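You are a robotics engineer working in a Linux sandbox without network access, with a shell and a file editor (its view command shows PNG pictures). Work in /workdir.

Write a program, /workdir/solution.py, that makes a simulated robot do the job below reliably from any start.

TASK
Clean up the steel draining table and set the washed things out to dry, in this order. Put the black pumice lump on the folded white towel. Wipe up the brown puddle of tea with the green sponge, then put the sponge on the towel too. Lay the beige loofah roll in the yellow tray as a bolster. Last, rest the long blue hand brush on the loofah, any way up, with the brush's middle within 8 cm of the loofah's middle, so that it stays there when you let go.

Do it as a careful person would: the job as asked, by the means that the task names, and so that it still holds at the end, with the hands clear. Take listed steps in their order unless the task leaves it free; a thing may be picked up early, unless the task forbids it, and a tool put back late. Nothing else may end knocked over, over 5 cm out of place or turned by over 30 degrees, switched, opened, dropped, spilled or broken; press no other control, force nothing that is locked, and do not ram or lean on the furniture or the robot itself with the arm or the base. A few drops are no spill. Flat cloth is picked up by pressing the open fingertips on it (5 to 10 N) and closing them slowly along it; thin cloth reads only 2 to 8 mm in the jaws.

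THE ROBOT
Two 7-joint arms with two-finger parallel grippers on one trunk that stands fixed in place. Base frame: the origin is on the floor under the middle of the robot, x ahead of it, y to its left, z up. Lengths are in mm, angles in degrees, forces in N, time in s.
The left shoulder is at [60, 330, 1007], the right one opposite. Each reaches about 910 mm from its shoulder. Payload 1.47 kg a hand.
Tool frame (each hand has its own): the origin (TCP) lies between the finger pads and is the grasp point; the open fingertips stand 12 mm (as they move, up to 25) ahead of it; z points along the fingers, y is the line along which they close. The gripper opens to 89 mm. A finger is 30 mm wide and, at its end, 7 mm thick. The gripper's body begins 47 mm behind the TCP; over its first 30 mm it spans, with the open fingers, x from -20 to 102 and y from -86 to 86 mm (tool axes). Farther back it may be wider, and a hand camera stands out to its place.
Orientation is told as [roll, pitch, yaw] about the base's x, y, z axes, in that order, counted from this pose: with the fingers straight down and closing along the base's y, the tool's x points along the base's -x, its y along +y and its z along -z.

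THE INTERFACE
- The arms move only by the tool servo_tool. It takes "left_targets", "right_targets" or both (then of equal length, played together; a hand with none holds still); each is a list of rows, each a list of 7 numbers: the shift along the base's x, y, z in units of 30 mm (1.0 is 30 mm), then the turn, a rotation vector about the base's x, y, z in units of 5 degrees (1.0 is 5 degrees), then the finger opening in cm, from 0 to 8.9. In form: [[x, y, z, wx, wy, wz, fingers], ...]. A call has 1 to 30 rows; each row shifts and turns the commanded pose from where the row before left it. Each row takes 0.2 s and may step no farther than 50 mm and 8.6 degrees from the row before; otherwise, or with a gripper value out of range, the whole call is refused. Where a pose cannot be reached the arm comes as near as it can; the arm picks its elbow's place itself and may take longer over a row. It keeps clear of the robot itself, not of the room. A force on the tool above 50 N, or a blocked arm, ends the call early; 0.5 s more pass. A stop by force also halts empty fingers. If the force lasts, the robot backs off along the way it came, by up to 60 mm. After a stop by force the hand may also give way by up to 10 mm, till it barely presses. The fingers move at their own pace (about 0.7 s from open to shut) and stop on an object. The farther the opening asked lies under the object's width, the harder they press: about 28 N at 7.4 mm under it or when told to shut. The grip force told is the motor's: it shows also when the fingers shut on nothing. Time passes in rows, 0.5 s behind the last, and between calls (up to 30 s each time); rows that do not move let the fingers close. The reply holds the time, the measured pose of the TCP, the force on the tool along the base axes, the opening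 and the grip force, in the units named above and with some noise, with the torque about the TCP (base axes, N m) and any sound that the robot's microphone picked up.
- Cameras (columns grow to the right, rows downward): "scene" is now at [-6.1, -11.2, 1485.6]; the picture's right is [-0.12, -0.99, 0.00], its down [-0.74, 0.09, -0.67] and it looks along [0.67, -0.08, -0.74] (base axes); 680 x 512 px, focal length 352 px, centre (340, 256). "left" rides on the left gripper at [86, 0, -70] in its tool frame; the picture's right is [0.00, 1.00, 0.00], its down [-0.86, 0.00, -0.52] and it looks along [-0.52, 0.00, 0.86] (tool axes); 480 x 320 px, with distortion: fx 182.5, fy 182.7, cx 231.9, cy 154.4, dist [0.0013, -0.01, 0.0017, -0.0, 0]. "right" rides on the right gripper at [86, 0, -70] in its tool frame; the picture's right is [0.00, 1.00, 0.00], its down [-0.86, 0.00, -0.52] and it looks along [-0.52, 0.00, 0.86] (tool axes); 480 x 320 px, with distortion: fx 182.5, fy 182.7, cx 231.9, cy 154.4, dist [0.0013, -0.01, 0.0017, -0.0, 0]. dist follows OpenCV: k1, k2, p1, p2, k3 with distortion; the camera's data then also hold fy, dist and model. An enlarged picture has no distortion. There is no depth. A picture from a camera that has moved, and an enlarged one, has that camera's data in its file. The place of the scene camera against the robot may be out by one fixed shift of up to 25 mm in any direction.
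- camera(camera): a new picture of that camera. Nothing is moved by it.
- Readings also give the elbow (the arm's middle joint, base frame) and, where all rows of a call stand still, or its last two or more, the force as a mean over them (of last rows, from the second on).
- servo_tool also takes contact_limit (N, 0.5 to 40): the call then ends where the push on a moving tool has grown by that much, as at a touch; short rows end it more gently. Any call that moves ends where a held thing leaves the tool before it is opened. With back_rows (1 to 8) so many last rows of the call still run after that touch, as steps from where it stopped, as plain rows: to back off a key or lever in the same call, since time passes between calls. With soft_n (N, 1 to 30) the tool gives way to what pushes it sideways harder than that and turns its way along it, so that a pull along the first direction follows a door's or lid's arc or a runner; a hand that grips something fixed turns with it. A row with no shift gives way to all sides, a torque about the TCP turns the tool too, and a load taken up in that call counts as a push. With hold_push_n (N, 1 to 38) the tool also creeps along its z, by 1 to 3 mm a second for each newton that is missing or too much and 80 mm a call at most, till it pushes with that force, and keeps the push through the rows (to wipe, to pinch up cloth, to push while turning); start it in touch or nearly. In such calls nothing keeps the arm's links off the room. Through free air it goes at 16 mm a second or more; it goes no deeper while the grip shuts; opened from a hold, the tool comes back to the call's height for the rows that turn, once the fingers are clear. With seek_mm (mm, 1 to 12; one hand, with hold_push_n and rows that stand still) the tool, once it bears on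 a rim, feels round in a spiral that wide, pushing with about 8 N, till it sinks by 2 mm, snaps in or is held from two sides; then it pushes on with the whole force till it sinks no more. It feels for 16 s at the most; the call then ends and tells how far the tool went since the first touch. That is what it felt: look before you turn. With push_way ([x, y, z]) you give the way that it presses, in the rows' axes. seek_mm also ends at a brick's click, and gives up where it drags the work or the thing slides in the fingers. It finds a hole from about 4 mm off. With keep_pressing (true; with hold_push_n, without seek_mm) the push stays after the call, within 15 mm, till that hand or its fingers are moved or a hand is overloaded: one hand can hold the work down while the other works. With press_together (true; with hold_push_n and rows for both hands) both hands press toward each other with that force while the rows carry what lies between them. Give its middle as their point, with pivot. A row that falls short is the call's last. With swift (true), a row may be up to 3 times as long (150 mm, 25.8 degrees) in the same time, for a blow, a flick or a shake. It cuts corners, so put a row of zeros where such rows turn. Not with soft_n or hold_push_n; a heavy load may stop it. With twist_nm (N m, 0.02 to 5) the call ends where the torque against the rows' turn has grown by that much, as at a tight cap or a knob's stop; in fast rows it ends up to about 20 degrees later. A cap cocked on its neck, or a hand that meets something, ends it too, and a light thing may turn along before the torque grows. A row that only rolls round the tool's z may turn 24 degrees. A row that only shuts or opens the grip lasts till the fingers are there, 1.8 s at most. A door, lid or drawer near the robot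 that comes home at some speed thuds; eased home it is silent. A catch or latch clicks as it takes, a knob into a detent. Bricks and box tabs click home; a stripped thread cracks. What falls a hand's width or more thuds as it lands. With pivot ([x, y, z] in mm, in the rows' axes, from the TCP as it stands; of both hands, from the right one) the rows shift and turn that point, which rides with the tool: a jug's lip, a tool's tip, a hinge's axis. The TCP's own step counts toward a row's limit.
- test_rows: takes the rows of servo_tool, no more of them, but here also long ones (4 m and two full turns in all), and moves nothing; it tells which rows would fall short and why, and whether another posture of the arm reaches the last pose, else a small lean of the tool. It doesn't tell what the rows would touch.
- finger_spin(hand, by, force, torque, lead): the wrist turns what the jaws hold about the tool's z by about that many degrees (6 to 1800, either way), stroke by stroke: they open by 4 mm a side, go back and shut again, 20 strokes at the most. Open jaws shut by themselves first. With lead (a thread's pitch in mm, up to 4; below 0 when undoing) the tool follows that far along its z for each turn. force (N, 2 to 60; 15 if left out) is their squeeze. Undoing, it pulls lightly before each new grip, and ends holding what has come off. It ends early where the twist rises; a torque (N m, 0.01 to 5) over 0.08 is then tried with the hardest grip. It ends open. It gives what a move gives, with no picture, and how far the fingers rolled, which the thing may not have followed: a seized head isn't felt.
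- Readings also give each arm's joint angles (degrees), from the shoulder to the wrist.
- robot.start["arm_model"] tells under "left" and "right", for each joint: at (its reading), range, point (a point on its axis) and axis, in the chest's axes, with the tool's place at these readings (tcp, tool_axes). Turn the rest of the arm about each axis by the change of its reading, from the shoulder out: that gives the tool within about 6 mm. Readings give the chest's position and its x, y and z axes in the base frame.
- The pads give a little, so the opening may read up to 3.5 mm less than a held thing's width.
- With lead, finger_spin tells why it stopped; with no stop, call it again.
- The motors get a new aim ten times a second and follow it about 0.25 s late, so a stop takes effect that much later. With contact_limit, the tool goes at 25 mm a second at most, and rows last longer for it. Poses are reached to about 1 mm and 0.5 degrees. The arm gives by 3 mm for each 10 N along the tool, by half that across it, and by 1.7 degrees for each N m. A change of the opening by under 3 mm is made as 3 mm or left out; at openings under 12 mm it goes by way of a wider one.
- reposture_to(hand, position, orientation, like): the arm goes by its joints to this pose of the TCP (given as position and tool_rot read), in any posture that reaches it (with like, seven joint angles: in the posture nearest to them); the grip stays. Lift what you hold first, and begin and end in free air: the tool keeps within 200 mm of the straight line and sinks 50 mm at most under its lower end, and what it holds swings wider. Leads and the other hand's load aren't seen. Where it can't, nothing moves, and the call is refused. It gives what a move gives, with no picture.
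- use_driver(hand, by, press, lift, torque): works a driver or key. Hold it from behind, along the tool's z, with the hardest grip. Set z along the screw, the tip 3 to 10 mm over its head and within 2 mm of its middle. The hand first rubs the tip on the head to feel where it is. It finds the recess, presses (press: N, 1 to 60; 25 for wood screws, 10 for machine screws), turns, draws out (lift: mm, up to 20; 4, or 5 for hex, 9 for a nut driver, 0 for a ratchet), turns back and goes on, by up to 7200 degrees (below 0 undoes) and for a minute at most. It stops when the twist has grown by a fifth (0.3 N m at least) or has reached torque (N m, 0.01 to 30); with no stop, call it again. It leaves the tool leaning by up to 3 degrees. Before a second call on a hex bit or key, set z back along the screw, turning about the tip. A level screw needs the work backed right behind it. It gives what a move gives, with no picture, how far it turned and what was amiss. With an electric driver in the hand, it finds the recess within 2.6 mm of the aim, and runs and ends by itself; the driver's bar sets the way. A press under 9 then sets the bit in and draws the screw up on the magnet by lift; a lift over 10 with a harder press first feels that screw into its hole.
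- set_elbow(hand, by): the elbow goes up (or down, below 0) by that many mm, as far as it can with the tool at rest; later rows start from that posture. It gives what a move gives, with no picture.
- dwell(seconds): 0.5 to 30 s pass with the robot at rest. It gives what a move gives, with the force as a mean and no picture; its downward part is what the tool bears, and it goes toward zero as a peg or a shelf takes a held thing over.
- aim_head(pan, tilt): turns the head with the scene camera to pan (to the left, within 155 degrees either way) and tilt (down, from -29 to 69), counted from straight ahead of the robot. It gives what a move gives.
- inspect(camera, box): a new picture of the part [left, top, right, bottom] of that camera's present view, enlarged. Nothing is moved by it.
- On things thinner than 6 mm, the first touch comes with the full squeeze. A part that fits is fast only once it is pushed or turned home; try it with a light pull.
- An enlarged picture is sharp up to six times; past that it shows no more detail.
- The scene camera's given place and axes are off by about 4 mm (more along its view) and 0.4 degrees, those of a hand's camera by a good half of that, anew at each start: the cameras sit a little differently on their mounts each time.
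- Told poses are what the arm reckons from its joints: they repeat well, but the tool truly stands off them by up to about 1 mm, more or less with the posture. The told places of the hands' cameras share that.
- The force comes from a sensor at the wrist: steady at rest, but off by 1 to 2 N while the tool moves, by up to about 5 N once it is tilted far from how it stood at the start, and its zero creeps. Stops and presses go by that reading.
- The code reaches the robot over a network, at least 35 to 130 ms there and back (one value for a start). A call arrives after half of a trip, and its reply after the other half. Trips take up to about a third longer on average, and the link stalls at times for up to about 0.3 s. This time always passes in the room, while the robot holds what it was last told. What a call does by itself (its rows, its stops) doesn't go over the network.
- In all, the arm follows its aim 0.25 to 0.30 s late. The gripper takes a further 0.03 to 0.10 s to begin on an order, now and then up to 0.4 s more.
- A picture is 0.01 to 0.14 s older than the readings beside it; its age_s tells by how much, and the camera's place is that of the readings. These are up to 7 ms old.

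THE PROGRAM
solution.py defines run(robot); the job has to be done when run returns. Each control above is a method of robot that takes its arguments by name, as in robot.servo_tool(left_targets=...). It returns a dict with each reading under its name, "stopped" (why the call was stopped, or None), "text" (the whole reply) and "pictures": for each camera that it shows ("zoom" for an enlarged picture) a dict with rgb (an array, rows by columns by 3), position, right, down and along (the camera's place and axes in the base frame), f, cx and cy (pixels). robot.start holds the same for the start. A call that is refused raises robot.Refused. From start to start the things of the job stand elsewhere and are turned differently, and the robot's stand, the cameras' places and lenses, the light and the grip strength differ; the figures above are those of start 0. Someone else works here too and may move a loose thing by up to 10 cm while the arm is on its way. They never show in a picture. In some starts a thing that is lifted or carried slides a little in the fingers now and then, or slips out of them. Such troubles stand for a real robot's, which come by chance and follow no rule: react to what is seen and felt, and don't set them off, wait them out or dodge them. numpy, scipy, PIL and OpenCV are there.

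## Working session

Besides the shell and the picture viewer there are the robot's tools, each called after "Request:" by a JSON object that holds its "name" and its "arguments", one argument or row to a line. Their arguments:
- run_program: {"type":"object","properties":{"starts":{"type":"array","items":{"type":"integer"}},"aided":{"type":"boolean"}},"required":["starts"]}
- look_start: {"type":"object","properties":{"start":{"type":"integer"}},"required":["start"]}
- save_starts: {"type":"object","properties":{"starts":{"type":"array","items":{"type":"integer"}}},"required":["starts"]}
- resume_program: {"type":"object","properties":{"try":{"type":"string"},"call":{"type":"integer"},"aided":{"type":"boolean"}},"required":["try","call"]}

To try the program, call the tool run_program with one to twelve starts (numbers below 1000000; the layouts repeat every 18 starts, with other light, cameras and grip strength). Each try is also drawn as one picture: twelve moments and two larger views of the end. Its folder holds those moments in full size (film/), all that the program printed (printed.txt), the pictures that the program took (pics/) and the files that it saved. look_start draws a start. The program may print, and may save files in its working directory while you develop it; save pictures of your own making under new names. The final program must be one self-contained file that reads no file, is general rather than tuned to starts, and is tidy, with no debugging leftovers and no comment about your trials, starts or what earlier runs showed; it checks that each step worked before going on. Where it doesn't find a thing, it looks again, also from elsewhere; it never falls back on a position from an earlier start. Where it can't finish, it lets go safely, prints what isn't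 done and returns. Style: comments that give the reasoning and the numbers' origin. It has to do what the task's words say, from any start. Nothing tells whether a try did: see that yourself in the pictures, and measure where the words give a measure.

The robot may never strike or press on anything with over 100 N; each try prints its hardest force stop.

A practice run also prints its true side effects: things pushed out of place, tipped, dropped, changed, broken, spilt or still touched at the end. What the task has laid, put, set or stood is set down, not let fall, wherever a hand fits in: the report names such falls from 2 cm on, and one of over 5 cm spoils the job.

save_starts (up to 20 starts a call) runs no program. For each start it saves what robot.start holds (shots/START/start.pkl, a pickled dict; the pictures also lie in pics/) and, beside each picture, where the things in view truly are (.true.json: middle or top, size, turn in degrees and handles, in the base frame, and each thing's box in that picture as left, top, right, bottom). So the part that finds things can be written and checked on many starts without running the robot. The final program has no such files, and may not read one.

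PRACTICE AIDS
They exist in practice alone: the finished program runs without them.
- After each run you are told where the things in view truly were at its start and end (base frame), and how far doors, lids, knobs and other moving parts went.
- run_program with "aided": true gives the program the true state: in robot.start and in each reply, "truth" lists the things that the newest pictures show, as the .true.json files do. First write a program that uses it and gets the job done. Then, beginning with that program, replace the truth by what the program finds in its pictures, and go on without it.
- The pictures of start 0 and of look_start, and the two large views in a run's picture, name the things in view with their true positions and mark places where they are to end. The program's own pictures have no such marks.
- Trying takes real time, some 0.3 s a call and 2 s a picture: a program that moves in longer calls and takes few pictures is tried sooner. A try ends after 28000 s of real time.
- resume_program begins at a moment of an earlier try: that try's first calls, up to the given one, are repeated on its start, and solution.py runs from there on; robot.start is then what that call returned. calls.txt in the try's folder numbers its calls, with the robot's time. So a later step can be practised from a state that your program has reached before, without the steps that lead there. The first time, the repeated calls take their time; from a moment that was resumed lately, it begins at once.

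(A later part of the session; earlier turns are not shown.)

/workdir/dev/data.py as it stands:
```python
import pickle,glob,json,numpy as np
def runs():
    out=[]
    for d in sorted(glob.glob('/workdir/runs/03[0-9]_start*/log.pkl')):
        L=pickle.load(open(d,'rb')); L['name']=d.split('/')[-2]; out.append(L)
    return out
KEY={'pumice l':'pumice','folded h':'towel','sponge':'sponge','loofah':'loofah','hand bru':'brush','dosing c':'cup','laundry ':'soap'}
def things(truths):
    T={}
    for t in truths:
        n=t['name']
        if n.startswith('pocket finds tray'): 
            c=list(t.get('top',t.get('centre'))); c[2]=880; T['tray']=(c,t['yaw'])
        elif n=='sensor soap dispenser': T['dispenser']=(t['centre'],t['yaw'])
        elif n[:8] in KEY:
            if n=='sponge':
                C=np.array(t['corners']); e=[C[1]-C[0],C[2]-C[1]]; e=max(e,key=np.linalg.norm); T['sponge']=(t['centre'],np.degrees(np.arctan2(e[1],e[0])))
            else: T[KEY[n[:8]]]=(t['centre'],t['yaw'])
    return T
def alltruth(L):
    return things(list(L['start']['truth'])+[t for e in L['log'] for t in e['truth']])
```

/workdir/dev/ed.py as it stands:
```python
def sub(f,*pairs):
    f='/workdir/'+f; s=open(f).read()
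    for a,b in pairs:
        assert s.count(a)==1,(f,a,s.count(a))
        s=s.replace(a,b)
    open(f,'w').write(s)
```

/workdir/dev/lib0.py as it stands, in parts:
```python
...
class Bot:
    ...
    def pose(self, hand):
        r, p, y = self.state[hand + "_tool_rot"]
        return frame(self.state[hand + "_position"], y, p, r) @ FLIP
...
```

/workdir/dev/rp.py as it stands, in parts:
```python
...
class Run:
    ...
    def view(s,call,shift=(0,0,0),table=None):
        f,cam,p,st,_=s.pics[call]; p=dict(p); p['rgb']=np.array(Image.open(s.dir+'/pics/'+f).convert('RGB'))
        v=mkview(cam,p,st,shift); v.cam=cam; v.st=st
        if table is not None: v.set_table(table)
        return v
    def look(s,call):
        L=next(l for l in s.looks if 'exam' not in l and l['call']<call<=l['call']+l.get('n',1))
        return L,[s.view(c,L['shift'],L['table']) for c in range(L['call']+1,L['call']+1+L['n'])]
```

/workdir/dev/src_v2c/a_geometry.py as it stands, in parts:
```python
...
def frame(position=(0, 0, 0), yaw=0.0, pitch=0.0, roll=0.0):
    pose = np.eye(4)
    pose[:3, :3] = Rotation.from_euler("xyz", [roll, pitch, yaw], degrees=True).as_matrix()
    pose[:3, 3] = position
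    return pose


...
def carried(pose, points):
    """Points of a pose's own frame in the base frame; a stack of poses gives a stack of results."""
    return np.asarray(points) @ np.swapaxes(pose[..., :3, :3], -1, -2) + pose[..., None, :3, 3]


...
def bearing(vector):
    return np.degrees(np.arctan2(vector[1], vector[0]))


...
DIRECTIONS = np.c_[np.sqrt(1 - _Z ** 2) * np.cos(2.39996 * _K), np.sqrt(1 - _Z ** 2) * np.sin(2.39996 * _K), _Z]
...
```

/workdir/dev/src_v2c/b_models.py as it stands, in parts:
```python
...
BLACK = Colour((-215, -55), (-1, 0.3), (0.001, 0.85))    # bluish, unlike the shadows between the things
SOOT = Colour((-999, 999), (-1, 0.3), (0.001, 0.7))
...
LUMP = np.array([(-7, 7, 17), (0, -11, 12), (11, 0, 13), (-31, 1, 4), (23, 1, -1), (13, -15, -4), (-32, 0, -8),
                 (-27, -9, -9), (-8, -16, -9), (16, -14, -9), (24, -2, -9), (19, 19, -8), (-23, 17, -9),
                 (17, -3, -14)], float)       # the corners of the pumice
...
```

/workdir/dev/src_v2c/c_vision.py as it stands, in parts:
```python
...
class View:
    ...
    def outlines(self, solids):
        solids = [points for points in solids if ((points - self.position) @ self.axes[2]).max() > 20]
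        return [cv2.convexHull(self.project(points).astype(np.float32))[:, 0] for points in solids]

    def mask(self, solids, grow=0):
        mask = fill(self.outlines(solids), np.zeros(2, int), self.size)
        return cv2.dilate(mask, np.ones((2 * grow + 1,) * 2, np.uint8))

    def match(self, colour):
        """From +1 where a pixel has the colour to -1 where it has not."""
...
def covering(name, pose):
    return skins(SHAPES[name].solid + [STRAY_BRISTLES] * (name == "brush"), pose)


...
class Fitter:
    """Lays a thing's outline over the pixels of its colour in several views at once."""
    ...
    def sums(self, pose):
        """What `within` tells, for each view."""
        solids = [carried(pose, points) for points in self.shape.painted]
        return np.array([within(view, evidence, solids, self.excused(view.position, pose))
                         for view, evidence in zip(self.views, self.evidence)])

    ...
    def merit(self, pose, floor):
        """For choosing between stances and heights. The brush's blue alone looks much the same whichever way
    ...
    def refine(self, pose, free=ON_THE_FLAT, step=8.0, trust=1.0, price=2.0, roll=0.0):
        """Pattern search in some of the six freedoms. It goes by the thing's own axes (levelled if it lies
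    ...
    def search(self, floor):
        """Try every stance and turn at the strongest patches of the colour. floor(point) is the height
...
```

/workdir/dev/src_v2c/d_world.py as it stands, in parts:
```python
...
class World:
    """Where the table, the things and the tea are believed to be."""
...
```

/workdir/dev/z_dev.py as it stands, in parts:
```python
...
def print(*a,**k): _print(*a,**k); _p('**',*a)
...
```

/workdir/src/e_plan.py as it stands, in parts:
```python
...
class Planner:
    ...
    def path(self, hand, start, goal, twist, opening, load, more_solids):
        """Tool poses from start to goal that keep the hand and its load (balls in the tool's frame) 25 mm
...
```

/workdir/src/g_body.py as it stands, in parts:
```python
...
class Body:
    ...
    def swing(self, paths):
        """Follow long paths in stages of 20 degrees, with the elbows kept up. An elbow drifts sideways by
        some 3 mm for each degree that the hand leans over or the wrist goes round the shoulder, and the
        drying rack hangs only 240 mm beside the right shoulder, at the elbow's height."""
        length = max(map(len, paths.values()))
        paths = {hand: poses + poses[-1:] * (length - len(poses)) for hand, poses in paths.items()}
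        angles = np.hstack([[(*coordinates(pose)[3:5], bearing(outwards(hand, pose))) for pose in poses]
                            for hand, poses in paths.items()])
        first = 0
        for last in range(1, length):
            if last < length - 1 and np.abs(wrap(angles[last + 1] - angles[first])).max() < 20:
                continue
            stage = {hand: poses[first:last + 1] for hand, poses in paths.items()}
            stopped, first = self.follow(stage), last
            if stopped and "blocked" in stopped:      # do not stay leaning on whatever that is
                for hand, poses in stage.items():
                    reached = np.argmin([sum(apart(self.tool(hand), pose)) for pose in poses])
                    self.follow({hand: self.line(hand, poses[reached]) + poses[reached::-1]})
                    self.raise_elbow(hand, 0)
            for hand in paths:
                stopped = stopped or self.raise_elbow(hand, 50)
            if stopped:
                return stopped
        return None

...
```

```bash
cd /workdir && sed -i 's/self.raise_elbow(hand, 50)/self.raise_elbow(hand, 60)/' src/g_body.py && sed -n 1,60p runs/050_start110/trace.txt | cut -c1-210; cat dev/rp.py; cat src/c_vision.py
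```

```text
[  0   0.0] ** inject {'loofah': 2, 'pumice': 2} ['towel', 'pumice']
[  4   8.0]   see 1 spo(5,-4,0|-2) cup(6,1,-0|0) bru(12,-4,0|-0) tra soa(905,-12,878)89 dis(867,229,938)1 tow(7,-3,0|0) loo(8,0,-0|-1) pum
[  7  14.0]   see 3 spo cup bru tra soa dis tow(2,6,0|0) loo pum
[  9  21.2]   see 1 spo cup bru(6,3,0|-1) tra soa dis tow(2,6,0|0) loo pum
[  9  21.2]   tea [(1031, -194, 50)]
[  9  21.2] ** INJECTED wrong belief of pumice by 60
[  9  21.2] route pumice 0.5 R[x-0 w39 lean12 st540 tw30 b91] towel R[x-0 w39 lean12 st539 tw-4 b95] (698,-283,928)
[ 12  27.5]   see 2 spo cup bru?(6,3,0|-1) tra soa? dis tow?(2,6,0|0) loo pum(-3,-5,0|0)
[ 14  34.2]   see 1 spo cup bru(6,3,0|-1) tra soa dis tow(2,6,0|0) loo pum(-3,-5,0|0)
[ 14  34.2] route pumice 1.7 R[x2 w46 lean22 st553 tw26 b80] towel R[x2 w46 lean22 st495 tw7 b85] (698,-283,928)
[ 17  40.5]   see 2 spo cup bru?(6,3,0|-1) tra soa? dis tow?(2,6,0|0) loo pum
[ 18  43.4]   fingers right 59 -> 58.9, 0.1 N (543,131,981)
[ 21  49.8]   fingers right 25 -> 39.7, 28.1 N (559,167,892)
[ 22  52.0] ** INJECTED wrong belief of towel by 88
[ 22  52.0] route pumice 0.2 R[x2 w46 lean22 st563 tw38 b83] towel R[x2 w46 lean22 st554 tw2 b83] (754,-228,928)
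[ 24  56.8] ** INJECTED slip of pumice at [ 654.  -28. 1003.]
[ 25  58.0]   fingers right 56 -> 56.0, 0.0 N (654,-28,1003)
[ 26  60.6] ** Trying again: the pumice slipped out of the right hand.
[ 28  60.6]   see 2 spo cup bru(-7,-0,0|-0) tra soa dis tow(2,7,0|1) loo pum--
[ 30  67.5]   see 1 spo cup bru(-7,-0,0|-0) tra soa dis tow(2,7,0|1) loo pum--
[ 33  72.9]   see 2 spo cup bru(-7,-0,0|-0) tra soa dis tow(2,7,0|1) loo pum--
[ 37  83.3]   see 2 spo cup bru(-7,-0,0|-0) tra soa dis tow(2,7,0|1) loo(-1,8,-0|-5) pum--
[ 41  92.8]   see 2 spo cup? bru(-7,-0,0|-0) tra soa dis tow(2,7,0|1) loo pum--
[ 45 103.1]   see 2 spo cup bru(-7,-0,0|-0) tra soa dis tow(2,7,0|1) loo pum(-143,-408,-4|0)
[ 45 103.1] route pumice 0.6 R[x-0 w46 lean12 st461 tw7 b91] towel R[x-0 w46 lean12 st538 tw1 b95] (698,-283,928)
[ 48 109.2]   see 2 spo cup bru(-7,-0,0|-0) tra soa dis tow(2,7,0|1) loo pum--
[ 48 109.2] ** Trying again: the pumice is not to be seen where it was.
[ 50 109.2]   see 2 spo cup bru(-7,-0,0|-0) tra soa dis tow(2,7,0|1) loo pum--
[ 52 115.4]   see 1 spo cup bru(-7,-0,0|-0) tra soa dis tow(2,7,0|1) loo pum(6,4,0|0)
[ 52 115.4] route pumice 9.9 R[x4 w39 lean32 st599 tw-31 b70] towel R[x4 w39 lean32 st453 tw-5 b74] (698,-283,928)
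[ 56 123.3]   see 2 spo cup bru tra soa dis tow?(2,7,0|1) loo pum?(6,4,0|0)
[ 56 123.3] ** Trying again: the pumice is not to be seen where it was.
[ 58 123.3]   see 2 spo cup bru tra soa dis tow?(2,7,0|1) loo pum?(6,4,0|0)
[ 61 134.3]   see 1 spo cup bru tra soa dis tow(2,7,0|1) loo pum(6,4,0|0)
[ 61 134.3] route pumice 13.0 R[x4 w46 lean32 st627 tw-53 b78] towel R[x4 w46 lean32 st454 tw7 b74] (698,-283,928)
[ 65 142.2]   see 2 spo cup bru tra soa dis tow?(2,7,0|1) loo pum?(6,4,0|0)
[ 65 142.2] ** Trying again: the pumice is not to be seen where it was.
[ 67 142.2]   see 2 spo cup bru tra soa dis tow?(2,7,0|1) loo pum?(6,4,0|0)
[ 70 153.9]   see 1 spo cup bru tra soa dis tow(2,7,0|1) loo pum?(6,4,0|0)
[ 73 159.3]   see 2 spo cup bru tra soa dis tow(2,7,0|1) loo pum?(6,4,0|0)
[ 77 170.4]   see 2 spo cup bru tra soa dis tow(2,7,0|1) loo pum?(6,4,0|0)
[ 81 180.0]   see 2 spo cup? bru tra soa dis tow(2,7,0|1) loo pum?(6,4,0|0)
[ 85 190.5]   see 2 spo cup bru tra soa dis tow(2,7,0|1) loo pum(-143,-412,-4|0)
[ 85 190.5] route pumice 0.5 R[x-0 w39 lean12 st463 tw-14 b92] towel R[x-0 w39 lean12 st539 tw-4 b95] (698,-283,928)
[ 88 197.3]   see 2 spo cup bru tra soa dis tow(2,7,0|1) loo pum--
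[ 88 197.3] ** Trying again: the pumice is not to be seen where it was.
[ 90 197.3]   see 2 spo cup bru tra soa dis tow(2,7,0|1) loo pum--
[ 92 203.4]   see 1 spo cup bru tra soa dis tow(2,7,0|1) loo pum(10,-0,0|0)
[ 92 203.4] route pumice 16.2 L[x-10 w39 lean32 st596 tw14 b67] table L[x-10 w39 lean32 st356 tw66 b90] (509,131,874)
[ 96 211.0]   see 2 spo cup bru tra soa dis? tow(2,7,0|1) loo pum?(10,-0,0|0)
[ 96 211.0] ** Trying again: the pumice is not to be seen where it was.
[ 98 211.0]   see 2 spo cup bru tra soa dis? tow(2,7,0|1) loo pum?(10,-0,0|0)
[101 222.5]   see 1 spo cup bru tra soa dis tow(2,7,0|1) loo pum(10,-0,0|0)
[101 222.5] route pumice 23.9 L[x-10 w46 lean32 st596 tw-12 b67] table L[x-10 w46 lean32 st381 tw76 b95] (509,131,874)
[105 230.3]   see 2 spo cup bru tra soa dis? tow(2,7,0|1) loo(-14,4,-0|0) pum?(10,-0,0|0)
[105 230.3] ** Trying again: the pumice is not to be seen where it was.
[107 230.3]   see 2 spo cup bru tra soa dis? tow(2,7,0|1) loo(-14,4,-0|0) pum?(10,-0,0|0)
[110 241.5]   see 1 spo cup bru tra soa dis tow(2,7,0|1) loo(-14,4,-0|0) pum?(10,-0,0|0)
[113 246.8]   see 2 spo cup bru tra soa dis tow(2,7,0|1) loo pum?(10,-0,0|0)
[117 258.0]   see 2 spo cup bru tra soa dis tow(2,7,0|1) loo(-1,6,-0|-5) pum?(10,-0,0|0)
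# replay helpers: rebuild the views of a recorded look
exec(open('/workdir/dev/dv.py').read())
import pickle, os
from PIL import Image
class Run:
    def __init__(s,name):
        s.dir='/workdir/runs/'+name; s.R=pickle.load(open(s.dir+'/rec.pkl','rb')); s.exams=[l for l in s.R['looks'] if 'exam' in l]; s.looks=[l for l in s.R['looks'] if 'exam' not in l]; s.log=s.R['log']
        files=sorted(f for f in os.listdir(s.dir+'/pics') if f.endswith('.png') and not f.startswith('000_'))
        files.sort(key=lambda f:int(f.split('_')[0]))
        s.pics={}; k=0; st=s.R['start']
        for i,(n,kw,r) in enumerate(s.log,1):
            if 'left_position' in r: st=r
            if n in('camera','inspect'):
                (c,p),=r['pictures'].items(); s.pics[i]=(files[k],kw['camera'],p,st,r.get('truth')); k+=1
    def view(s,call,shift=(0,0,0),table=None):
        f,cam,p,st,_=s.pics[call]; p=dict(p); p['rgb']=np.array(Image.open(s.dir+'/pics/'+f).convert('RGB'))
        v=mkview(cam,p,st,shift); v.cam=cam; v.st=st
        if table is not None: v.set_table(table)
        return v
    def look(s,call):
        L=next(l for l in s.looks if 'exam' not in l and l['call']<call<=l['call']+l.get('n',1))
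        return L,[s.view(c,L['shift'],L['table']) for c in range(L['call']+1,L['call']+1+L['n'])]
# ---------------------------------------------------------------------------------------------------
# Seeing
# ---------------------------------------------------------------------------------------------------

def band(value, limits, soft):
    """+1 well inside the limits, 0 on them, -1 well outside."""
    return np.clip(np.minimum(value - limits[0], limits[1] - value) / soft, -1, 1)


class View:
    """One picture, free of distortion and colour cast, with what the robot hides in it marked."""

    def __init__(self, picture, in_the_way, shift):
        rgb, f = picture["rgb"], picture["f"]
        self.lens = np.array([[f, 0, picture["cx"] - 0.5], [0, picture.get("fy", f), picture["cy"] - 0.5], [0, 0, 1]])
        if "dist" in picture:
            rgb = cv2.undistort(rgb, self.lens, np.asarray(picture["dist"], float))
        self.axes = np.array([picture["right"], picture["down"], picture["along"]], float)
        self.position = np.asarray(picture["position"], float) + shift
        self.size = np.array(rgb.shape[1::-1])
        self.clear = rgb.any(2)
        self.hide(in_the_way)

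        # Ratios of the channels do not depend on the shading. The steel, the tiles and the sink are grey
        # and fill most of any view, so the commonest ratio is the colour cast. The 8 tames dark noise.
        log = np.log(cv2.GaussianBlur(rgb.astype(np.float32), (0, 0), 0.7) + 8)
        chroma = log[..., [0, 2]] - log[..., [1]]
        sample = chroma[self.clear & (log[..., 1] > np.log(60)) & (log.max(2) < np.log(245))][::5]
        cast = np.zeros(2, np.float32)
        for radius in (0.25, 0.15, 0.1, 0.05, 0.05):
            near = sample[np.linalg.norm(sample - cast, axis=1) < radius]
            cast = np.median(near, 0) if len(near) else cast
        self.chroma, self.light = chroma - cast, log[..., 1]
        self.saturation = np.linalg.norm(self.chroma, axis=2)
        self.hue = wrap(np.degrees(np.arctan2(self.chroma[..., 0], -self.chroma[..., 1])) + 90) - 90

    def hide(self, solids):
        self.clear &= self.mask(solids, grow=2) == 0

    def set_table(self, table):
        """Mark the table top and measure brightness against its bare steel (the part without glare)."""
        self.on_table = self.mask([carried(table, ROOM[0].skin * (1, 1, 0))]) > 0
        steel = self.light[self.on_table & self.clear & (self.saturation < 0.1)]
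        self.brightness = self.light - np.percentile(steel if len(steel) > 200 else self.light, 25)
        self.matches = {}

    def project(self, points):
        seen = (np.asarray(points) - self.position) @ self.axes.T
        seen[..., 2] = np.maximum(seen[..., 2], 15)
        return (seen / seen[..., 2:] @ self.lens.T)[..., :2]

    def unproject(self, pixels, height):
        """Where the lines of sight through these pixels reach a height."""
        rays = np.c_[pixels, np.ones(len(pixels))] @ np.linalg.inv(self.lens).T @ self.axes
        return self.position + rays * (height - self.position[2]) / np.minimum(rays[:, 2:], -1e-3)

    def scale(self, point):
        """Millimetres for each pixel at a point."""
        return max((point - self.position) @ self.axes[2], 50) / self.lens[0, 0]

    def outlines(self, solids):
        solids = [points for points in solids if ((points - self.position) @ self.axes[2]).max() > 20]
        return [cv2.convexHull(self.project(points).astype(np.float32))[:, 0] for points in solids]

    def mask(self, solids, grow=0):
        mask = fill(self.outlines(solids), np.zeros(2, int), self.size)
        return cv2.dilate(mask, np.ones((2 * grow + 1,) * 2, np.uint8))

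    def match(self, colour):
        """From +1 where a pixel has the colour to -1 where it has not."""
        if colour not in self.matches:
            self.matches[colour] = np.minimum.reduce([
                band(self.hue, colour.hue, 1.7 / (self.saturation + 0.01)),    # pale colours have a vague hue
                band(self.saturation, colour.saturation, 0.06),
                band(self.brightness, np.log(colour.brightness), 0.2)]).astype(np.float32)
        return self.matches[colour]


def fill(outlines, low, high):
    """The pixels from low to high that lie within any of the outlines (drawn to a sixteenth of a pixel)."""
    mask = np.zeros((high - low)[::-1], np.uint8)
    for outline in outlines:
        cv2.fillConvexPoly(mask, np.round((outline - low) * 16).astype(np.int32), 1, shift=4)
    return mask


def skins(boxes, pose):
    return [carried(pose, box.skin) for box in boxes]


def covering(name, pose):
    return skins(SHAPES[name].solid + [STRAY_BRISTLES] * (name == "brush"), pose)


def underside(name, pose):
    return np.vstack(skins(SHAPES[name].solid, pose))[:, 2].min()


def find_table(view):
    """The rectangle of the table's size, round the sponge or tray, that has the most contrast on its sides."""
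    cell = 6.0
    steps = np.arange(-200, 1400, cell), np.arange(-1000, 1000, cell)
    grid = np.stack([*np.meshgrid(*steps, indexing="ij"), np.full((len(steps[0]), len(steps[1])), TOP)], -1)
    vivid = (view.saturation > 0.35) & ((np.abs(view.hue + 40) < 20) | (np.abs(view.hue - 25) < 8))
    layers = np.dstack([view.light, 3 * view.chroma, vivid]).astype(np.float32)
    layers[~view.clear] = np.nan
    depth, width = np.round(TABLE / cell).astype(int)

    def best_at(yaw):
        points = carried(frame(yaw=yaw), grid)
        plan = cv2.remap(layers, view.project(points).astype(np.float32), None, cv2.INTER_LINEAR,
                         borderValue=(np.nan,) * 4)
        score = 0
        for axis, length, reach in ((0, width, depth // 2), (1, depth, width // 2)):
            change = np.roll(plan[..., :3], -1, axis) - np.roll(plan[..., :3], 1, axis)
            # Hidden parts count as a middling edge; the camera's unknown shift may scale the plan by 4 %.
            edge = np.nan_to_num(np.minimum(np.linalg.norm(change, axis=2), 0.3), nan=0.1)
            edge = cv2.blur(edge, (length, 1) if axis == 0 else (1, length))
            edge = cv2.dilate(edge, np.ones((5, 1) if axis == 0 else (1, 5), np.uint8))
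            score = score + np.roll(edge, reach, axis) + np.roll(edge, -reach, axis)
        things = cv2.blur(np.nan_to_num(plan[..., 3]), (width, depth))
        facing = (grid[..., 0] > TABLE[0] / 2) & (np.abs(grid[..., 1]) < TABLE[1] / 2)   # robot at its front
        score = (score + np.minimum(things, 0.08) * 4) * (things > 0.01) * facing
        best = np.unravel_index(np.argmax(cv2.GaussianBlur(score, (0, 0), 1.5)), score.shape)
        return score[best], yaw, points[best]

    _, yaw, _ = max(map(best_at, range(-80, 81, 2)), key=lambda found: found[0])
    score, yaw, middle = max(map(best_at, yaw + np.arange(-2, 2.1, 0.5)), key=lambda found: found[0])
    return frame(middle, yaw), score


# fit: how much of the outline's visible area has the thing's colour, from -1 to 1.
# seen: how much of the outline is visible in the best of the views.
Sighting = namedtuple("Sighting", "pose fit seen")
FREEDOMS = ("x", "y", "z", "roll", "pitch", "yaw")
ON_THE_FLAT = ("x", "y", "yaw")


def within(view, evidence, solids, excused=()):
    """The evidence within the solids' outline, the number of pixels with any, and the visible share of
    the outline. Before the excused solids the right colour counts half and a wrong one not at all."""
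    outlines = view.outlines(solids)
    if not outlines:
        return 0, 0, 0
    corners = np.vstack(outlines)
    low = np.clip(corners.min(0), 0, view.size).astype(int)
    high = np.clip(corners.max(0) + 2, 0, view.size).astype(int)
    if (high <= low).any():
        return 0, 0, 0
    inside = fill(outlines, low, high) > 0
    evidence = evidence[low[1]:high[1], low[0]:high[0]][inside]
    counts = np.where(fill(view.outlines(excused), low, high)[inside], 0.5 * (evidence > 0), evidence != 0)
    share = np.count_nonzero(evidence) / max(sum(map(cv2.contourArea, outlines)), 1)
    return (evidence * counts).sum(), counts.sum(), min(share, 1)


class Fitter:
    """Lays a thing's outline over the pixels of its colour in several views at once."""

    # Things that account for pixels which have another thing's colour, or which hide it.
    MISLEADING = {"loofah": ["brush"], "tray": ["brush"], "pumice": ["dispenser", "cup"], "towel": ["pumice"],
                  "soap": ["brush"]}

    def __init__(self, name, views, others):
        self.name, self.shape, self.views, self.evidence = name, SHAPES[name], views, []
        self.half_length = np.abs(self.shape.painted[0]).max()
        self.tray = others.get("tray")
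        for view in views:
            evidence = view.match(self.shape.colour).copy()
            # What may stand in front of the thing says nothing about it.
            for cover in {GREEN, BLUE, CYAN} | ({BEIGE} if name == "tray" else set()):
                if cover != self.shape.colour:
                    evidence[(view.match(cover) > 0) & (evidence < 0)] = 0
            for other in set(self.MISLEADING.get(name, [])) & set(others):
                evidence[view.mask(covering(other, others[other]), grow=2) > 0] = 0
            if name in ("towel", "pumice"):      # off the table there are white tiles and dark corners
                beyond = ~view.on_table
                if "towel" in others:
                    beyond &= view.mask(covering("towel", shifted(others["towel"], 30 * UP))) == 0
                evidence[beyond & (evidence > 0)] = 0
            self.evidence.append(evidence * view.clear)

    def excused(self, camera, pose):
        """Where a camera may see other colours within the outline: the brush's bristles in front of its
        block, the dark holes in the loofah's end, and the walls of the tray in front of the loofah."""
        def between(boxes, holder):
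            ends = local(holder, np.array([camera, pose[:3, 3]]))
            return skins([box for box in boxes if np.prod((ends - box.middle) @ box.middle) < 0], holder)

        if self.name == "brush" and local(pose, camera)[2] < 0:
            return skins([BRISTLES], pose)
        if self.name == "loofah":
            return between(LOOFAH_ENDS, pose) + ([] if self.tray is None else between(TRAY_WALLS, self.tray))
        return []

    def sums(self, pose):
        """What `within` tells, for each view."""
        solids = [carried(pose, points) for points in self.shape.painted]
        return np.array([within(view, evidence, solids, self.excused(view.position, pose))
                         for view, evidence in zip(self.views, self.evidence)])

    def weights(self, pose):
        """Square millimetres for each pixel at table height, so that near and far views count alike."""
        return np.array([min(view.scale(view.unproject(view.project(pose[None, :3, 3]), TOP)[0]),
                             1.5 * view.scale(pose[:3, 3])) ** 2 for view in self.views])

    def area(self, pose, weights=None):
        """Square millimetres of the right colour within the outline, less those of wrong ones."""
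        return self.sums(pose)[:, 0] @ (self.weights(pose) if weights is None else weights)

    def merit(self, pose, floor):
        """For choosing between stances and heights. The brush's blue alone looks much the same whichever way
        up it is, and anything looks much the same lower down the line of sight, where it cuts into others."""
        merit = self.area(pose)
        if self.name == "brush":
            merit += 0.3 * self.weights(pose) @ [
                within(view, np.maximum(view.match(STRAW), 0) * view.clear, skins([BRISTLES], pose))[0]
                for view in self.views]
        spine = carried(pose, np.outer((-0.7, 0, 0.7), (self.half_length, 0, 0)))
        sunk = max(floor(point) or TOP for point in spine) > underside(self.name, pose) + 10
        return merit - sunk * abs(merit) / 2

    def judge(self, pose):
        sums = self.sums(pose)
        evidence, visible, _ = self.weights(pose) @ sums
        return Sighting(pose, evidence / max(visible, 1), sums[:, 2].max())

    def refine(self, pose, free=ON_THE_FLAT, step=8.0, trust=1.0, price=2.0, roll=0.0):
        """Pattern search in some of the six freedoms. It goes by the thing's own axes (levelled if it lies
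        on the flat, else rolled as given), since a step off a long thing's axis costs more than it can gain.
        A price for each millimetre keeps ends that are hidden or hard to see where they were."""
        weights = self.weights(pose) * trust
        best = self.area(pose, weights)
        while step > 0.3:
            before = best
            axes = frame(yaw=bearing(pose[:3, 0])) if free == ON_THE_FLAT else pose @ frame(roll=roll)
            for index, sign in product(map(FREEDOMS.index, free), (1, -1)):
                move, moved = axes[:3, index % 3] * sign * step, pose.copy()
                if index < 3:
                    moved[:3, 3] += move
                else:       # a turn that moves the thing's ends by the step
                    moved[:3, :3] = cv2.Rodrigues(move / self.half_length)[0] @ pose[:3, :3]
                score = self.area(moved, weights)
                if score > best + price * step:
                    pose, best = moved, score
            if best == before:
                step /= 2
        return self.judge(pose)

    def search(self, floor):
        """Try every stance and turn at the strongest patches of the colour. floor(point) is the height
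        of what a thing would lie on there, or None off the table."""
        patch = self.shape.painted[0].mean(0)
        size = np.median(np.ptp(self.shape.painted[0], axis=0))
        seeds = [[] for _ in self.shape.stances]      # the likeliest poses for each stance
        height = self.shape.stances[0][2, 3] + patch[2]
        for view, evidence in zip(self.views, self.evidence):
            sigma = max(0.3 * size / view.scale(view.unproject([view.size / 2], TOP)[0]), 2)
            density = cv2.GaussianBlur(np.maximum(evidence, 0), (0, 0), sigma)
            peaks = np.argwhere((density == cv2.dilate(density, np.ones((9, 9), np.uint8))) & (density > 0.12))
            peaks = peaks[np.argsort(-density[tuple(peaks.T)]), ::-1][:60]
            spots = [(pixel, level) for pixel, level in product(peaks, LEVEL.values())
                     if floor(view.unproject([pixel], level + height)[0]) == level]
            for (pixel, level), (lying, kept) in product(spots[:6], zip(self.shape.stances, seeds)):
                turns = []
                for yaw in range(0, self.shape.period, 15):
                    pose = frame(level * UP, yaw) @ lying
                    middle = carried(pose, [patch])[0]
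                    pose = shifted(pose, view.unproject([pixel], middle[2])[0] - middle)
                    turns.append((self.area(pose), pose))
                kept.extend(sorted(turns, key=lambda entry: -entry[0])[:3])
        found = [self.refine(pose, step=16) for kept in seeds
                 for _, pose in sorted(kept, key=lambda entry: -entry[0])[:6]]
        return max((sighting for sighting in found if floor(sighting.pose[:3, 3])),
                   key=lambda sighting: self.merit(sighting.pose, floor), default=None)


def camera_shift(camera, pairs):
    """The shift of the head's camera that brings the places where it sees things on to those where the
    hands' cameras see them. Raising the camera draws every place towards it."""
    rows, gaps = [], []
    for by_head, by_hand in pairs:
        sight = by_head - camera
        rows.append(np.c_[np.eye(2), -sight[:2] / sight[2]])
        gaps.append((by_hand - by_head)[:2])
    rows, gaps, trust = np.array(rows), np.array(gaps), np.ones(len(pairs))
    for _ in range(10):     # a pair is good to about 4 mm; one that is far off has been moved or mistaken
        weighted = rows * trust[:, None, None]
        shift = np.linalg.solve(np.einsum("nij,nik->jk", weighted, rows) + np.eye(3) * (4 / 15) ** 2,
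                                np.einsum("nij,ni->j", weighted, gaps))
        trust = 1 / (1 + (np.linalg.norm(rows @ shift - gaps, axis=1) / 6) ** 2)
    return shift
```

```bash
cd /workdir && cat > dev/t40.py <<'E'
exec(open('/workdir/dev/rp.py').read())
r=Run('050_start110'); ims=[]
for c in (52,56,65,96):
    f,cam,p,st,tr=r.pics[c]; im=Image.open(r.dir+'/pics/'+f).convert('RGB'); ims.append(im.resize((600,400)))
    print(c,cam,[ (t['name'],t['centre']) for t in tr if 'pumice' in t['name']])
S=Image.new('RGB',(1200,800))
for i,im in enumerate(ims): S.paste(im,(600*(i%2),400*(i//2)))
S.save('/workdir/v/a.png')
E
python3 dev/t40.py
```

```text
52 scene [('pumice lump', [770.0, -12.0, 878.0])]
56 right [('pumice lump', [770.0, -12.0, 878.0])]
65 right [('pumice lump', [770.0, -12.0, 878.0])]
96 left [('pumice lump', [770.0, -12.0, 878.0])]
```

View /workdir/v/a.png

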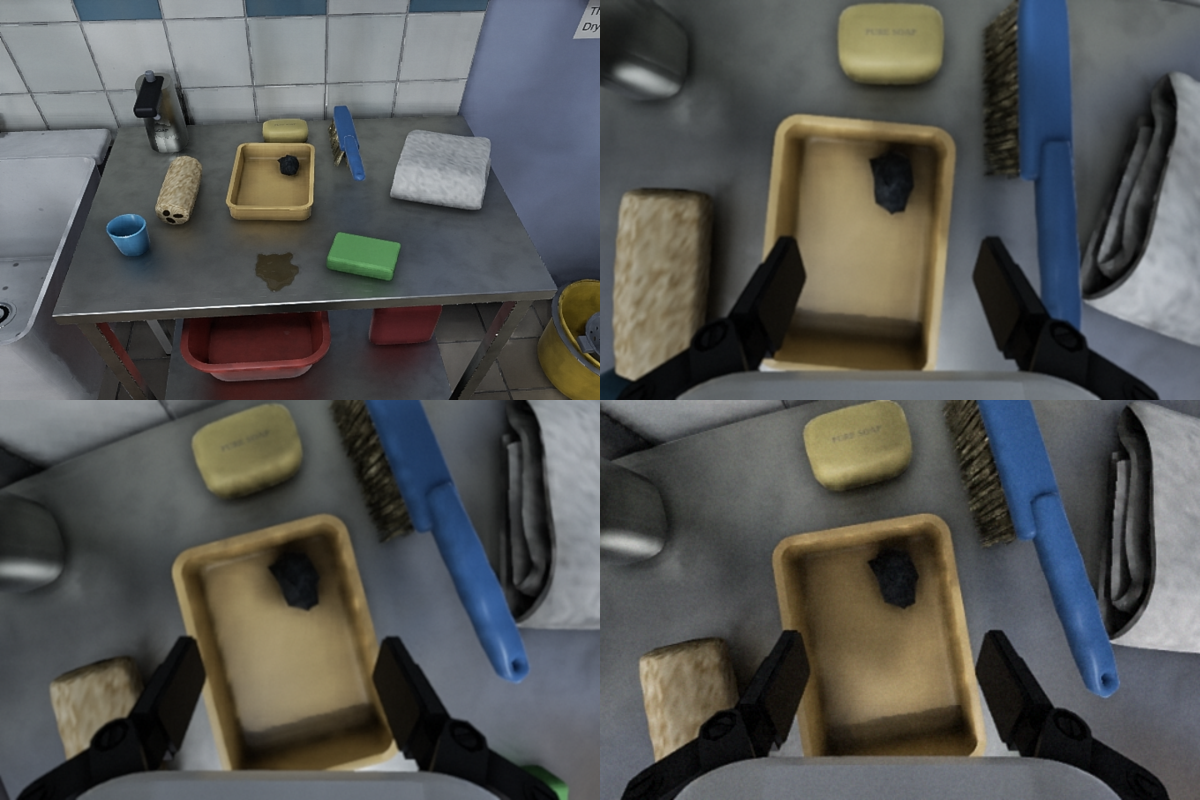

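```bash
cd /workdir && cat > dev/t41.py <<'E'
exec(open('/workdir/dev/rp.py').read())
r=Run('050_start110'); L=r.looks[3]
for c in (7,12,17,28,30,52,55,56,61,65,96):
    if c not in r.pics: continue
    f,cam,p,st,tr=r.pics[c]; v=r.view(c,L['shift'],L['table'])
    T=[t['centre'] for t in tr if 'pumice' in t['name']]
    if not T: continue
    P=np.array(T[0]); m=(v.mask([P+9*DIRECTIONS])>0)&v.clear
    if not m.any(): continue
    ring=(v.mask([P+45*DIRECTIONS])>0)&~(v.mask([P+33*DIRECTIONS])>0)&v.clear
    q=lambda a:np.percentile(a,[10,50,90]).round(2)
    print(c,cam,P,'hue',q(v.hue[m]),'sat',q(v.saturation[m]),'br',q(np.exp(v.brightness[m])),'match',q(v.match(BLACK)[m]),'| ring br',q(np.exp(v.brightness[ring])),'sat',q(v.saturation[ring]))
E
python3 dev/t41.py
```

```text
7 right [560. 173. 874.] hue [-148.14 -121.41 -103.01] sat [0.04 0.09 0.11] br [0.14 0.21 0.32] match [1. 1. 1.] | ring br [0.51 0.85 1.03] sat [0.07 0.08 0.23]
12 right [560. 173. 874.] hue [-147.88 -138.74 -131.04] sat [0.1  0.12 0.13] br [0.4  0.55 0.64] match [1. 1. 1.] | ring br [0.81 1.   1.64] sat [0.01 0.03 0.11]
17 right [560. 173. 874.] hue [-150.28 -139.85 -129.35] sat [0.09 0.12 0.13] br [0.32 0.52 0.67] match [1. 1. 1.] | ring br [0.9  1.21 2.16] sat [0.01 0.02 0.04]
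28 right [770. -12. 878.] hue [-138.08 -130.65 -118.29] sat [0.06 0.1  0.12] br [0.35 0.4  0.49] match [1. 1. 1.] | ring br [0.83 1.34 1.59] sat [0.37 0.42 0.5 ]
30 scene [770. -12. 878.] hue [-147.02 -138.2  -129.18] sat [0.07 0.1  0.13] br [0.35 0.44 0.52] match [1. 1. 1.] | ring br [1.13 1.55 1.88] sat [0.4  0.45 0.5 ]
52 scene [770. -12. 878.] hue [-141.69 -133.41 -124.99] sat [0.08 0.11 0.14] br [0.35 0.43 0.52] match [1. 1. 1.] | ring br [1.12 1.55 1.89] sat [0.4  0.45 0.5 ]
55 scene [770. -12. 878.] hue [-142.48 -134.49 -122.29] sat [0.09 0.11 0.13] br [0.31 0.41 0.5 ] match [1. 1. 1.] | ring br [0.53 1.18 1.66] sat [0.38 0.46 0.53]
56 right [770. -12. 878.] hue [-156.88 -142.77 -128.97] sat [0.07 0.1  0.12] br [0.31 0.36 0.49] match [1. 1. 1.] | ring br [0.6  1.49 2.05] sat [0.34 0.4  0.55]
61 scene [770. -12. 878.] hue [-138.51 -130.96 -122.57] sat [0.08 0.11 0.13] br [0.36 0.43 0.52] match [1. 1. 1.] | ring br [1.12 1.55 1.89] sat [0.39 0.45 0.49]
65 right [770. -12. 878.] hue [-161.61 -139.88 -124.07] sat [0.05 0.08 0.11] br [0.29 0.33 0.42] match [1. 1. 1.] | ring br [0.66 1.42 1.99] sat [0.36 0.42 0.57]
96 left [770. -12. 878.] hue [-183.31 -140.07 -102.59] sat [0.06 0.1  0.14] br [0.31 0.36 0.43] match [1. 1. 1.] | ring br [0.61 1.21 1.4 ] sat [0.41 0.44 0.55]
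```

```bash
cd /workdir && cat dev/dv.py && cat > dev/t42.py <<'E'
exec(open('/workdir/dev/rp.py').read())
r=Run('050_start110'); ims=[]
for c in (28,30,52,56):
    L,V=r.look(c); w=World(L['table']); w.poses=dict(L['poses'])
    f=Fitter('pumice',V,w.poses); fl=partial(w.floor,name='pumice'); b=f.search(fl)
    print(c,b and (b.pose[:3,3].round(),round(bearing(b.pose[:3,0])),b.fit,b.seen),b and f.sums(b.pose).round(2))
    for yaw in range(0,360,45):
        s=f.refine(frame((770,-12,878),yaw)); print('    ',s.pose[:3,3].round(),round(bearing(s.pose[:3,0])),round(s.fit,2),round(f.merit(s.pose,fl)))
    v=V[-1]; e=f.evidence[-1]; im=np.dstack([(e*127+128).astype(np.uint8)]*3).copy()
    if b:
        cv2.polylines(im,[o.astype(np.int32) for o in v.outlines([carried(b.pose,LUMP)])],True,(255,0,0))
    ims.append(Image.fromarray(im).resize((600,400)))
S=Image.new('RGB',(1200,800))
for i,im in enumerate(ims): S.paste(im,(600*(i%2),400*(i//2)))
S.save('/workdir/v/a.png')
E
python3 dev/t42.py
```

```text
import sys; sys.path.insert(0,'/workdir'); sys.path.insert(0,'/workdir/dev')
import glob
exec(''.join(open(f).read() for f in sorted(glob.glob('/workdir/src/[a-f]_*.py'))))
import data
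def hpose(st,h):
    r,p,y=st[h+'_tool_rot']; return frame(st[h+'_position'],y,p,r)@FLIP
def robot_solids(st,own=None):
    out=[]
    for h in HANDS:
        T=hpose(st,h); boxes=hand_boxes(st[h+'_opening'])
        out+=skins(before_own_camera(st[h+'_opening']) if h==own else boxes,T)
        if h==own: continue
        out+=arm_solids(MODEL[0][h],st[h+'_joint angles'],frame(st['chest position']))
    return out
def mkview(name,pic,st,shift=(0,0,0)):
    v=View(pic,robot_solids(st,name if name in HANDS else None),shift if name not in HANDS else (0,0,0))
    v.rgb=cv2.undistort(pic['rgb'],v.lens,np.asarray(pic['dist'],float)) if 'dist' in pic else pic['rgb']; return v
def true_table(T):
    c=T['sponge'][0]; yaw=-45 if c[1]<-250 else 0
    return frame((c[0],c[1],860),yaw)@frame((190,90,0))
def draw(v,solids,col,im=None):
    im=v.rgb.copy() if im is None else im
    for o in v.outlines(solids): cv2.polylines(im,[np.round(o*16).astype(np.int32)],True,col,1,cv2.LINE_AA,4)
    return im
def sheet(ims,cols,w,out='v/a.png'):
    ims=[cv2.resize(i,(w,int(w*i.shape[0]/i.shape[1])),interpolation=cv2.INTER_CUBIC) for i in ims]; H=max(i.shape[0] for i in ims)
    M=np.zeros((H*((len(ims)+cols-1)//cols),w*cols,3),np.uint8)
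    for k,i in enumerate(ims): M[k//cols*H:k//cols*H+i.shape[0],k%cols*w:k%cols*w+w]=i
    cv2.imwrite('/workdir/'+out,M[...,::-1])

MODEL=[data.runs()[0]['start']['arm_model']]

def true_shift(v,T):
    pairs=[]
    for n in ('sponge','cup','tray','loofah'):
        if n in T:
            r=Fitter(n,[v],{}).refine(frame(T[n][0],T[n][1]),step=16); pairs.append((r.pose[:3,3],np.array(T[n][0])))
    return camera_shift(v.position,pairs)
def crop(v,c,mm,sol=None,px=240):
    uv=v.project(c); r=mm/v.scale(np.array(c)); k=px/2/r
    M=np.array([[k,0,px/2-k*uv[0]],[0,k,px/2-k*uv[1]]]); im=cv2.warpAffine(v.rgb,M,(px,px),flags=cv2.INTER_CUBIC)
    if sol is not None:
        for o in v.outlines(sol): cv2.polylines(im,[np.round(((o-uv)*k+px/2)*16).astype(np.int32)],True,(255,0,0),1,cv2.LINE_AA,4)
    return im
np.set_printoptions(suppress=True,linewidth=200)
28 (array([774., -15., 878.]), 1, np.float64(0.3025741702229737), np.float64(1.0)) [[146.24 446.     1.  ]
 [203.59 715.     1.  ]]
     [774. -14. 878.] 0 0.29 969
     [772. -13. 878.] 9 0.29 965
     [765. -13. 878.] -169 0.28 932
     [766. -11. 878.] 178 0.29 932
     [766. -13. 878.] -167 0.29 947
     [765. -13. 878.] -168 0.29 959
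     [770. -13. 878.] -2 0.28 931
     [773. -13. 878.] 12 0.29 968
30 (array([780., -13., 878.]), -15, np.float64(0.4450541448518369), np.float64(1.0)) [[187.37 421.     1.  ]]
     [774. -11. 878.] -14 0.42 546
     [777. -10. 878.] -11 0.42 550
     [781. -12. 878.] -10 0.43 562
     [775. -10. 878.] -175 0.44 570
     [778. -10. 878.] 180 0.43 548
     [776.  -9. 878.] -174 0.43 559
     [770. -16. 878.] -86 0.14 219
     [779. -10. 878.] -16 0.43 554
52 (array([776.,  -8., 878.]), 180, np.float64(0.4566084021609554), np.float64(1.0)) [[191.78 420.     1.  ]]
     [778. -12. 878.] -7 0.43 564
     [778. -10. 878.] -11 0.43 561
     [777. -13. 878.] -10 0.42 554
     [775.  -9. 878.] -175 0.45 582
     [776.  -8. 878.] 180 0.45 575
     [776. -11. 878.] -171 0.43 560
     [781. -13. 878.] -15 0.43 569
     [779. -11. 878.] -9 0.44 568
56 (array([772., -12., 878.]), 7, np.float64(0.3365830535325213), np.float64(1.0)) [[ 159.22  452.      1.  ]
 [ 395.67 1218.      1.  ]]
     [772. -13. 878.] 2 0.34 1085
     [772. -13. 878.] 2 0.34 1082
     [766. -10. 878.] 179 0.32 998
     [765. -10. 878.] 174 0.31 970
     [764. -12. 878.] -172 0.33 1025
     [764. -11. 878.] -171 0.32 1016
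     [772. -12. 878.] 7 0.34 1079
     [772. -12. 878.] 8 0.33 1072
```

View /workdir/v/a.png

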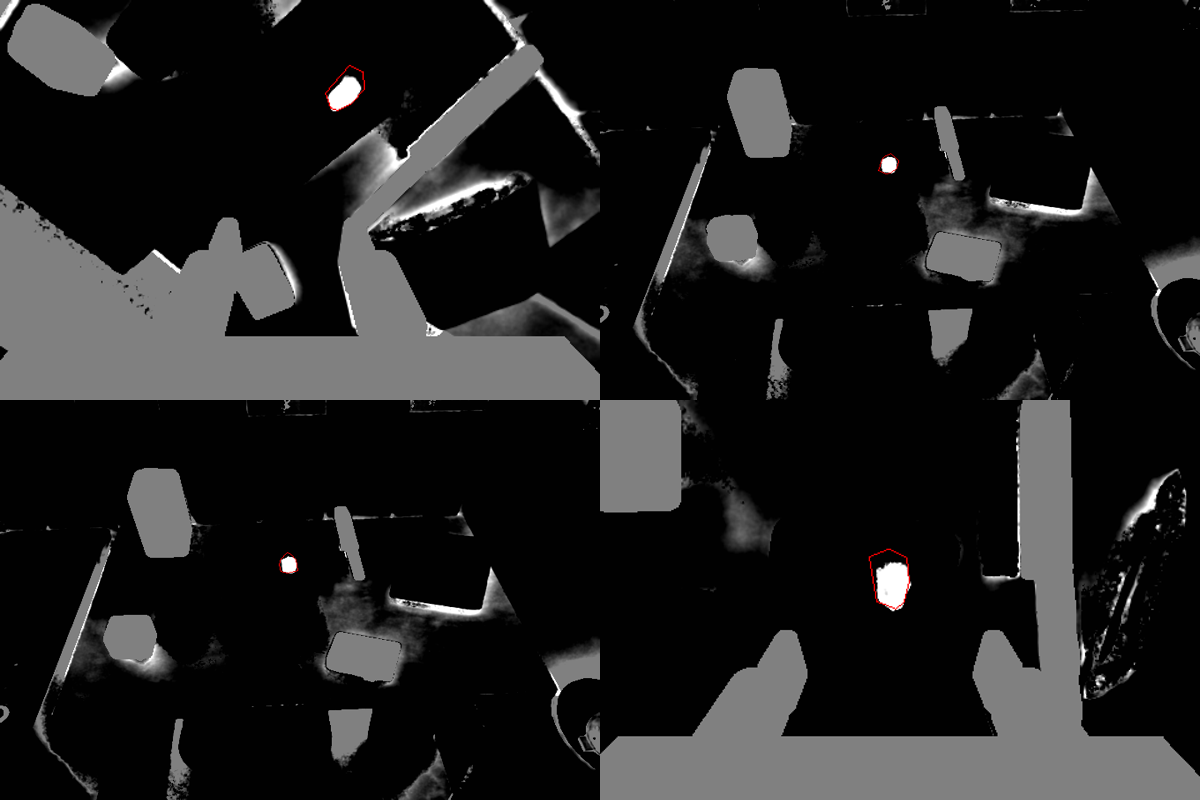

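```bash
cd /workdir && python3 - <<'E'
import sys; sys.path.insert(0,'/workdir/dev')
from ed import sub
sub('src/c_vision.py',('''            evidence = view.match(self.shape.colour).copy()
''','''            evidence = view.match(self.shape.colour).copy()
            if name == "pumice" and self.tray is not None:      # against yellow, its edges are not bluish
                evidence = np.where(view.mask(covering("tray", self.tray)[-1:]), view.match(SOOT), evidence)
'''))
E
python3 dev/t42.py | grep -v '^    '; python3 dev/t14.py 050_start110 25 66; python3 dev/t14.py 045_start2002 | grep -c 'pum!\? *[0-9]'; python3 dev/t14.py 045_start4004 | awk '{print $1,$2,$(NF-1)}' | tr '\n' ';'
```

```text
28 (array([771., -15., 878.]), 1, np.float64(0.7772951385161643), np.float64(1.0)) [[255.7 450.    1. ]
 [668.9 725.    1. ]]
30 (array([774.,  -8., 878.]), 174, np.float64(0.756739058568301), np.float64(1.0)) [[328.42 434.     1.  ]]
52 (array([772.,  -9., 878.]), 174, np.float64(0.794760959807443), np.float64(1.0)) [[339.36 427.     1.  ]]
56 (array([772., -14., 878.]), 5, np.float64(0.7890852136725365), np.float64(1.0)) [[ 299.06  454.      1.  ]
 [1080.49 1218.      1.  ]]
27 2 spo cup bru!(-7,-0,0|-0) tra! soa dis tow(2,7,0|1) loo pum! 1.6s
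30 1 spo cup bru!(-7,-0,0|-0) tra! soa dis tow(2,7,0|1) loo pum(4,4,0|170) 0.6s
32 2 spo cup bru!(-7,-0,0|-0) tra! soa dis tow(2,7,0|1) loo pum(6,-4,0|0) 1.5s
36 2 spo cup bru!(-7,-0,0|-0) tra! soa dis tow(2,7,0|1) loo(-1,8,-0|-5) pum 1.5s
40 2 spo cup? bru!(-7,-0,0|-0) tra! soa dis tow(2,7,0|1) loo! pum 1.5s
44 2 spo cup bru!(-7,-0,0|-0) tra! soa dis tow(2,7,0|1) loo! pum! 1.7s
47 2 spo cup bru!(-7,-0,0|-0) tra! soa dis tow(2,7,0|1) loo! pum! 1.0s
49 2 spo cup bru!(-7,-0,0|-0) tra! soa dis tow(2,7,0|1) loo! pum-- 1.0s
52 1 spo cup bru!(-7,-0,0|-0) tra! soa dis tow(2,7,0|1) loo! pum(2,3,0|170) 0.6s
55 2 spo cup bru! tra! soa! dis tow?(2,7,0|1) loo! pum! 1.7s
57 2 spo cup bru! tra! soa! dis tow?(2,7,0|1) loo! pum! 1.7s
61 1 spo cup bru! tra! soa! dis tow(2,7,0|1) loo! pum! 0.6s
64 2 spo cup bru! tra! soa! dis tow?(2,7,0|1) loo! pum! 1.8s
66 2 spo cup bru! tra! soa! dis tow?(2,7,0|1) loo! pum! 1.8s
13
9 1 pum;11 2 pum!;19 2 pum#!;26 2 pum!;29 2 pum!;36 2 pum?!;49 1 pum?!;52 2 pum!;59 2 pum!;63 2 pum!;71 2 pum!;78 2 pum!;83 2 pum!;97 1 pum?!;109 2 pum!;116 2 pum!;120 1 pum!;
```

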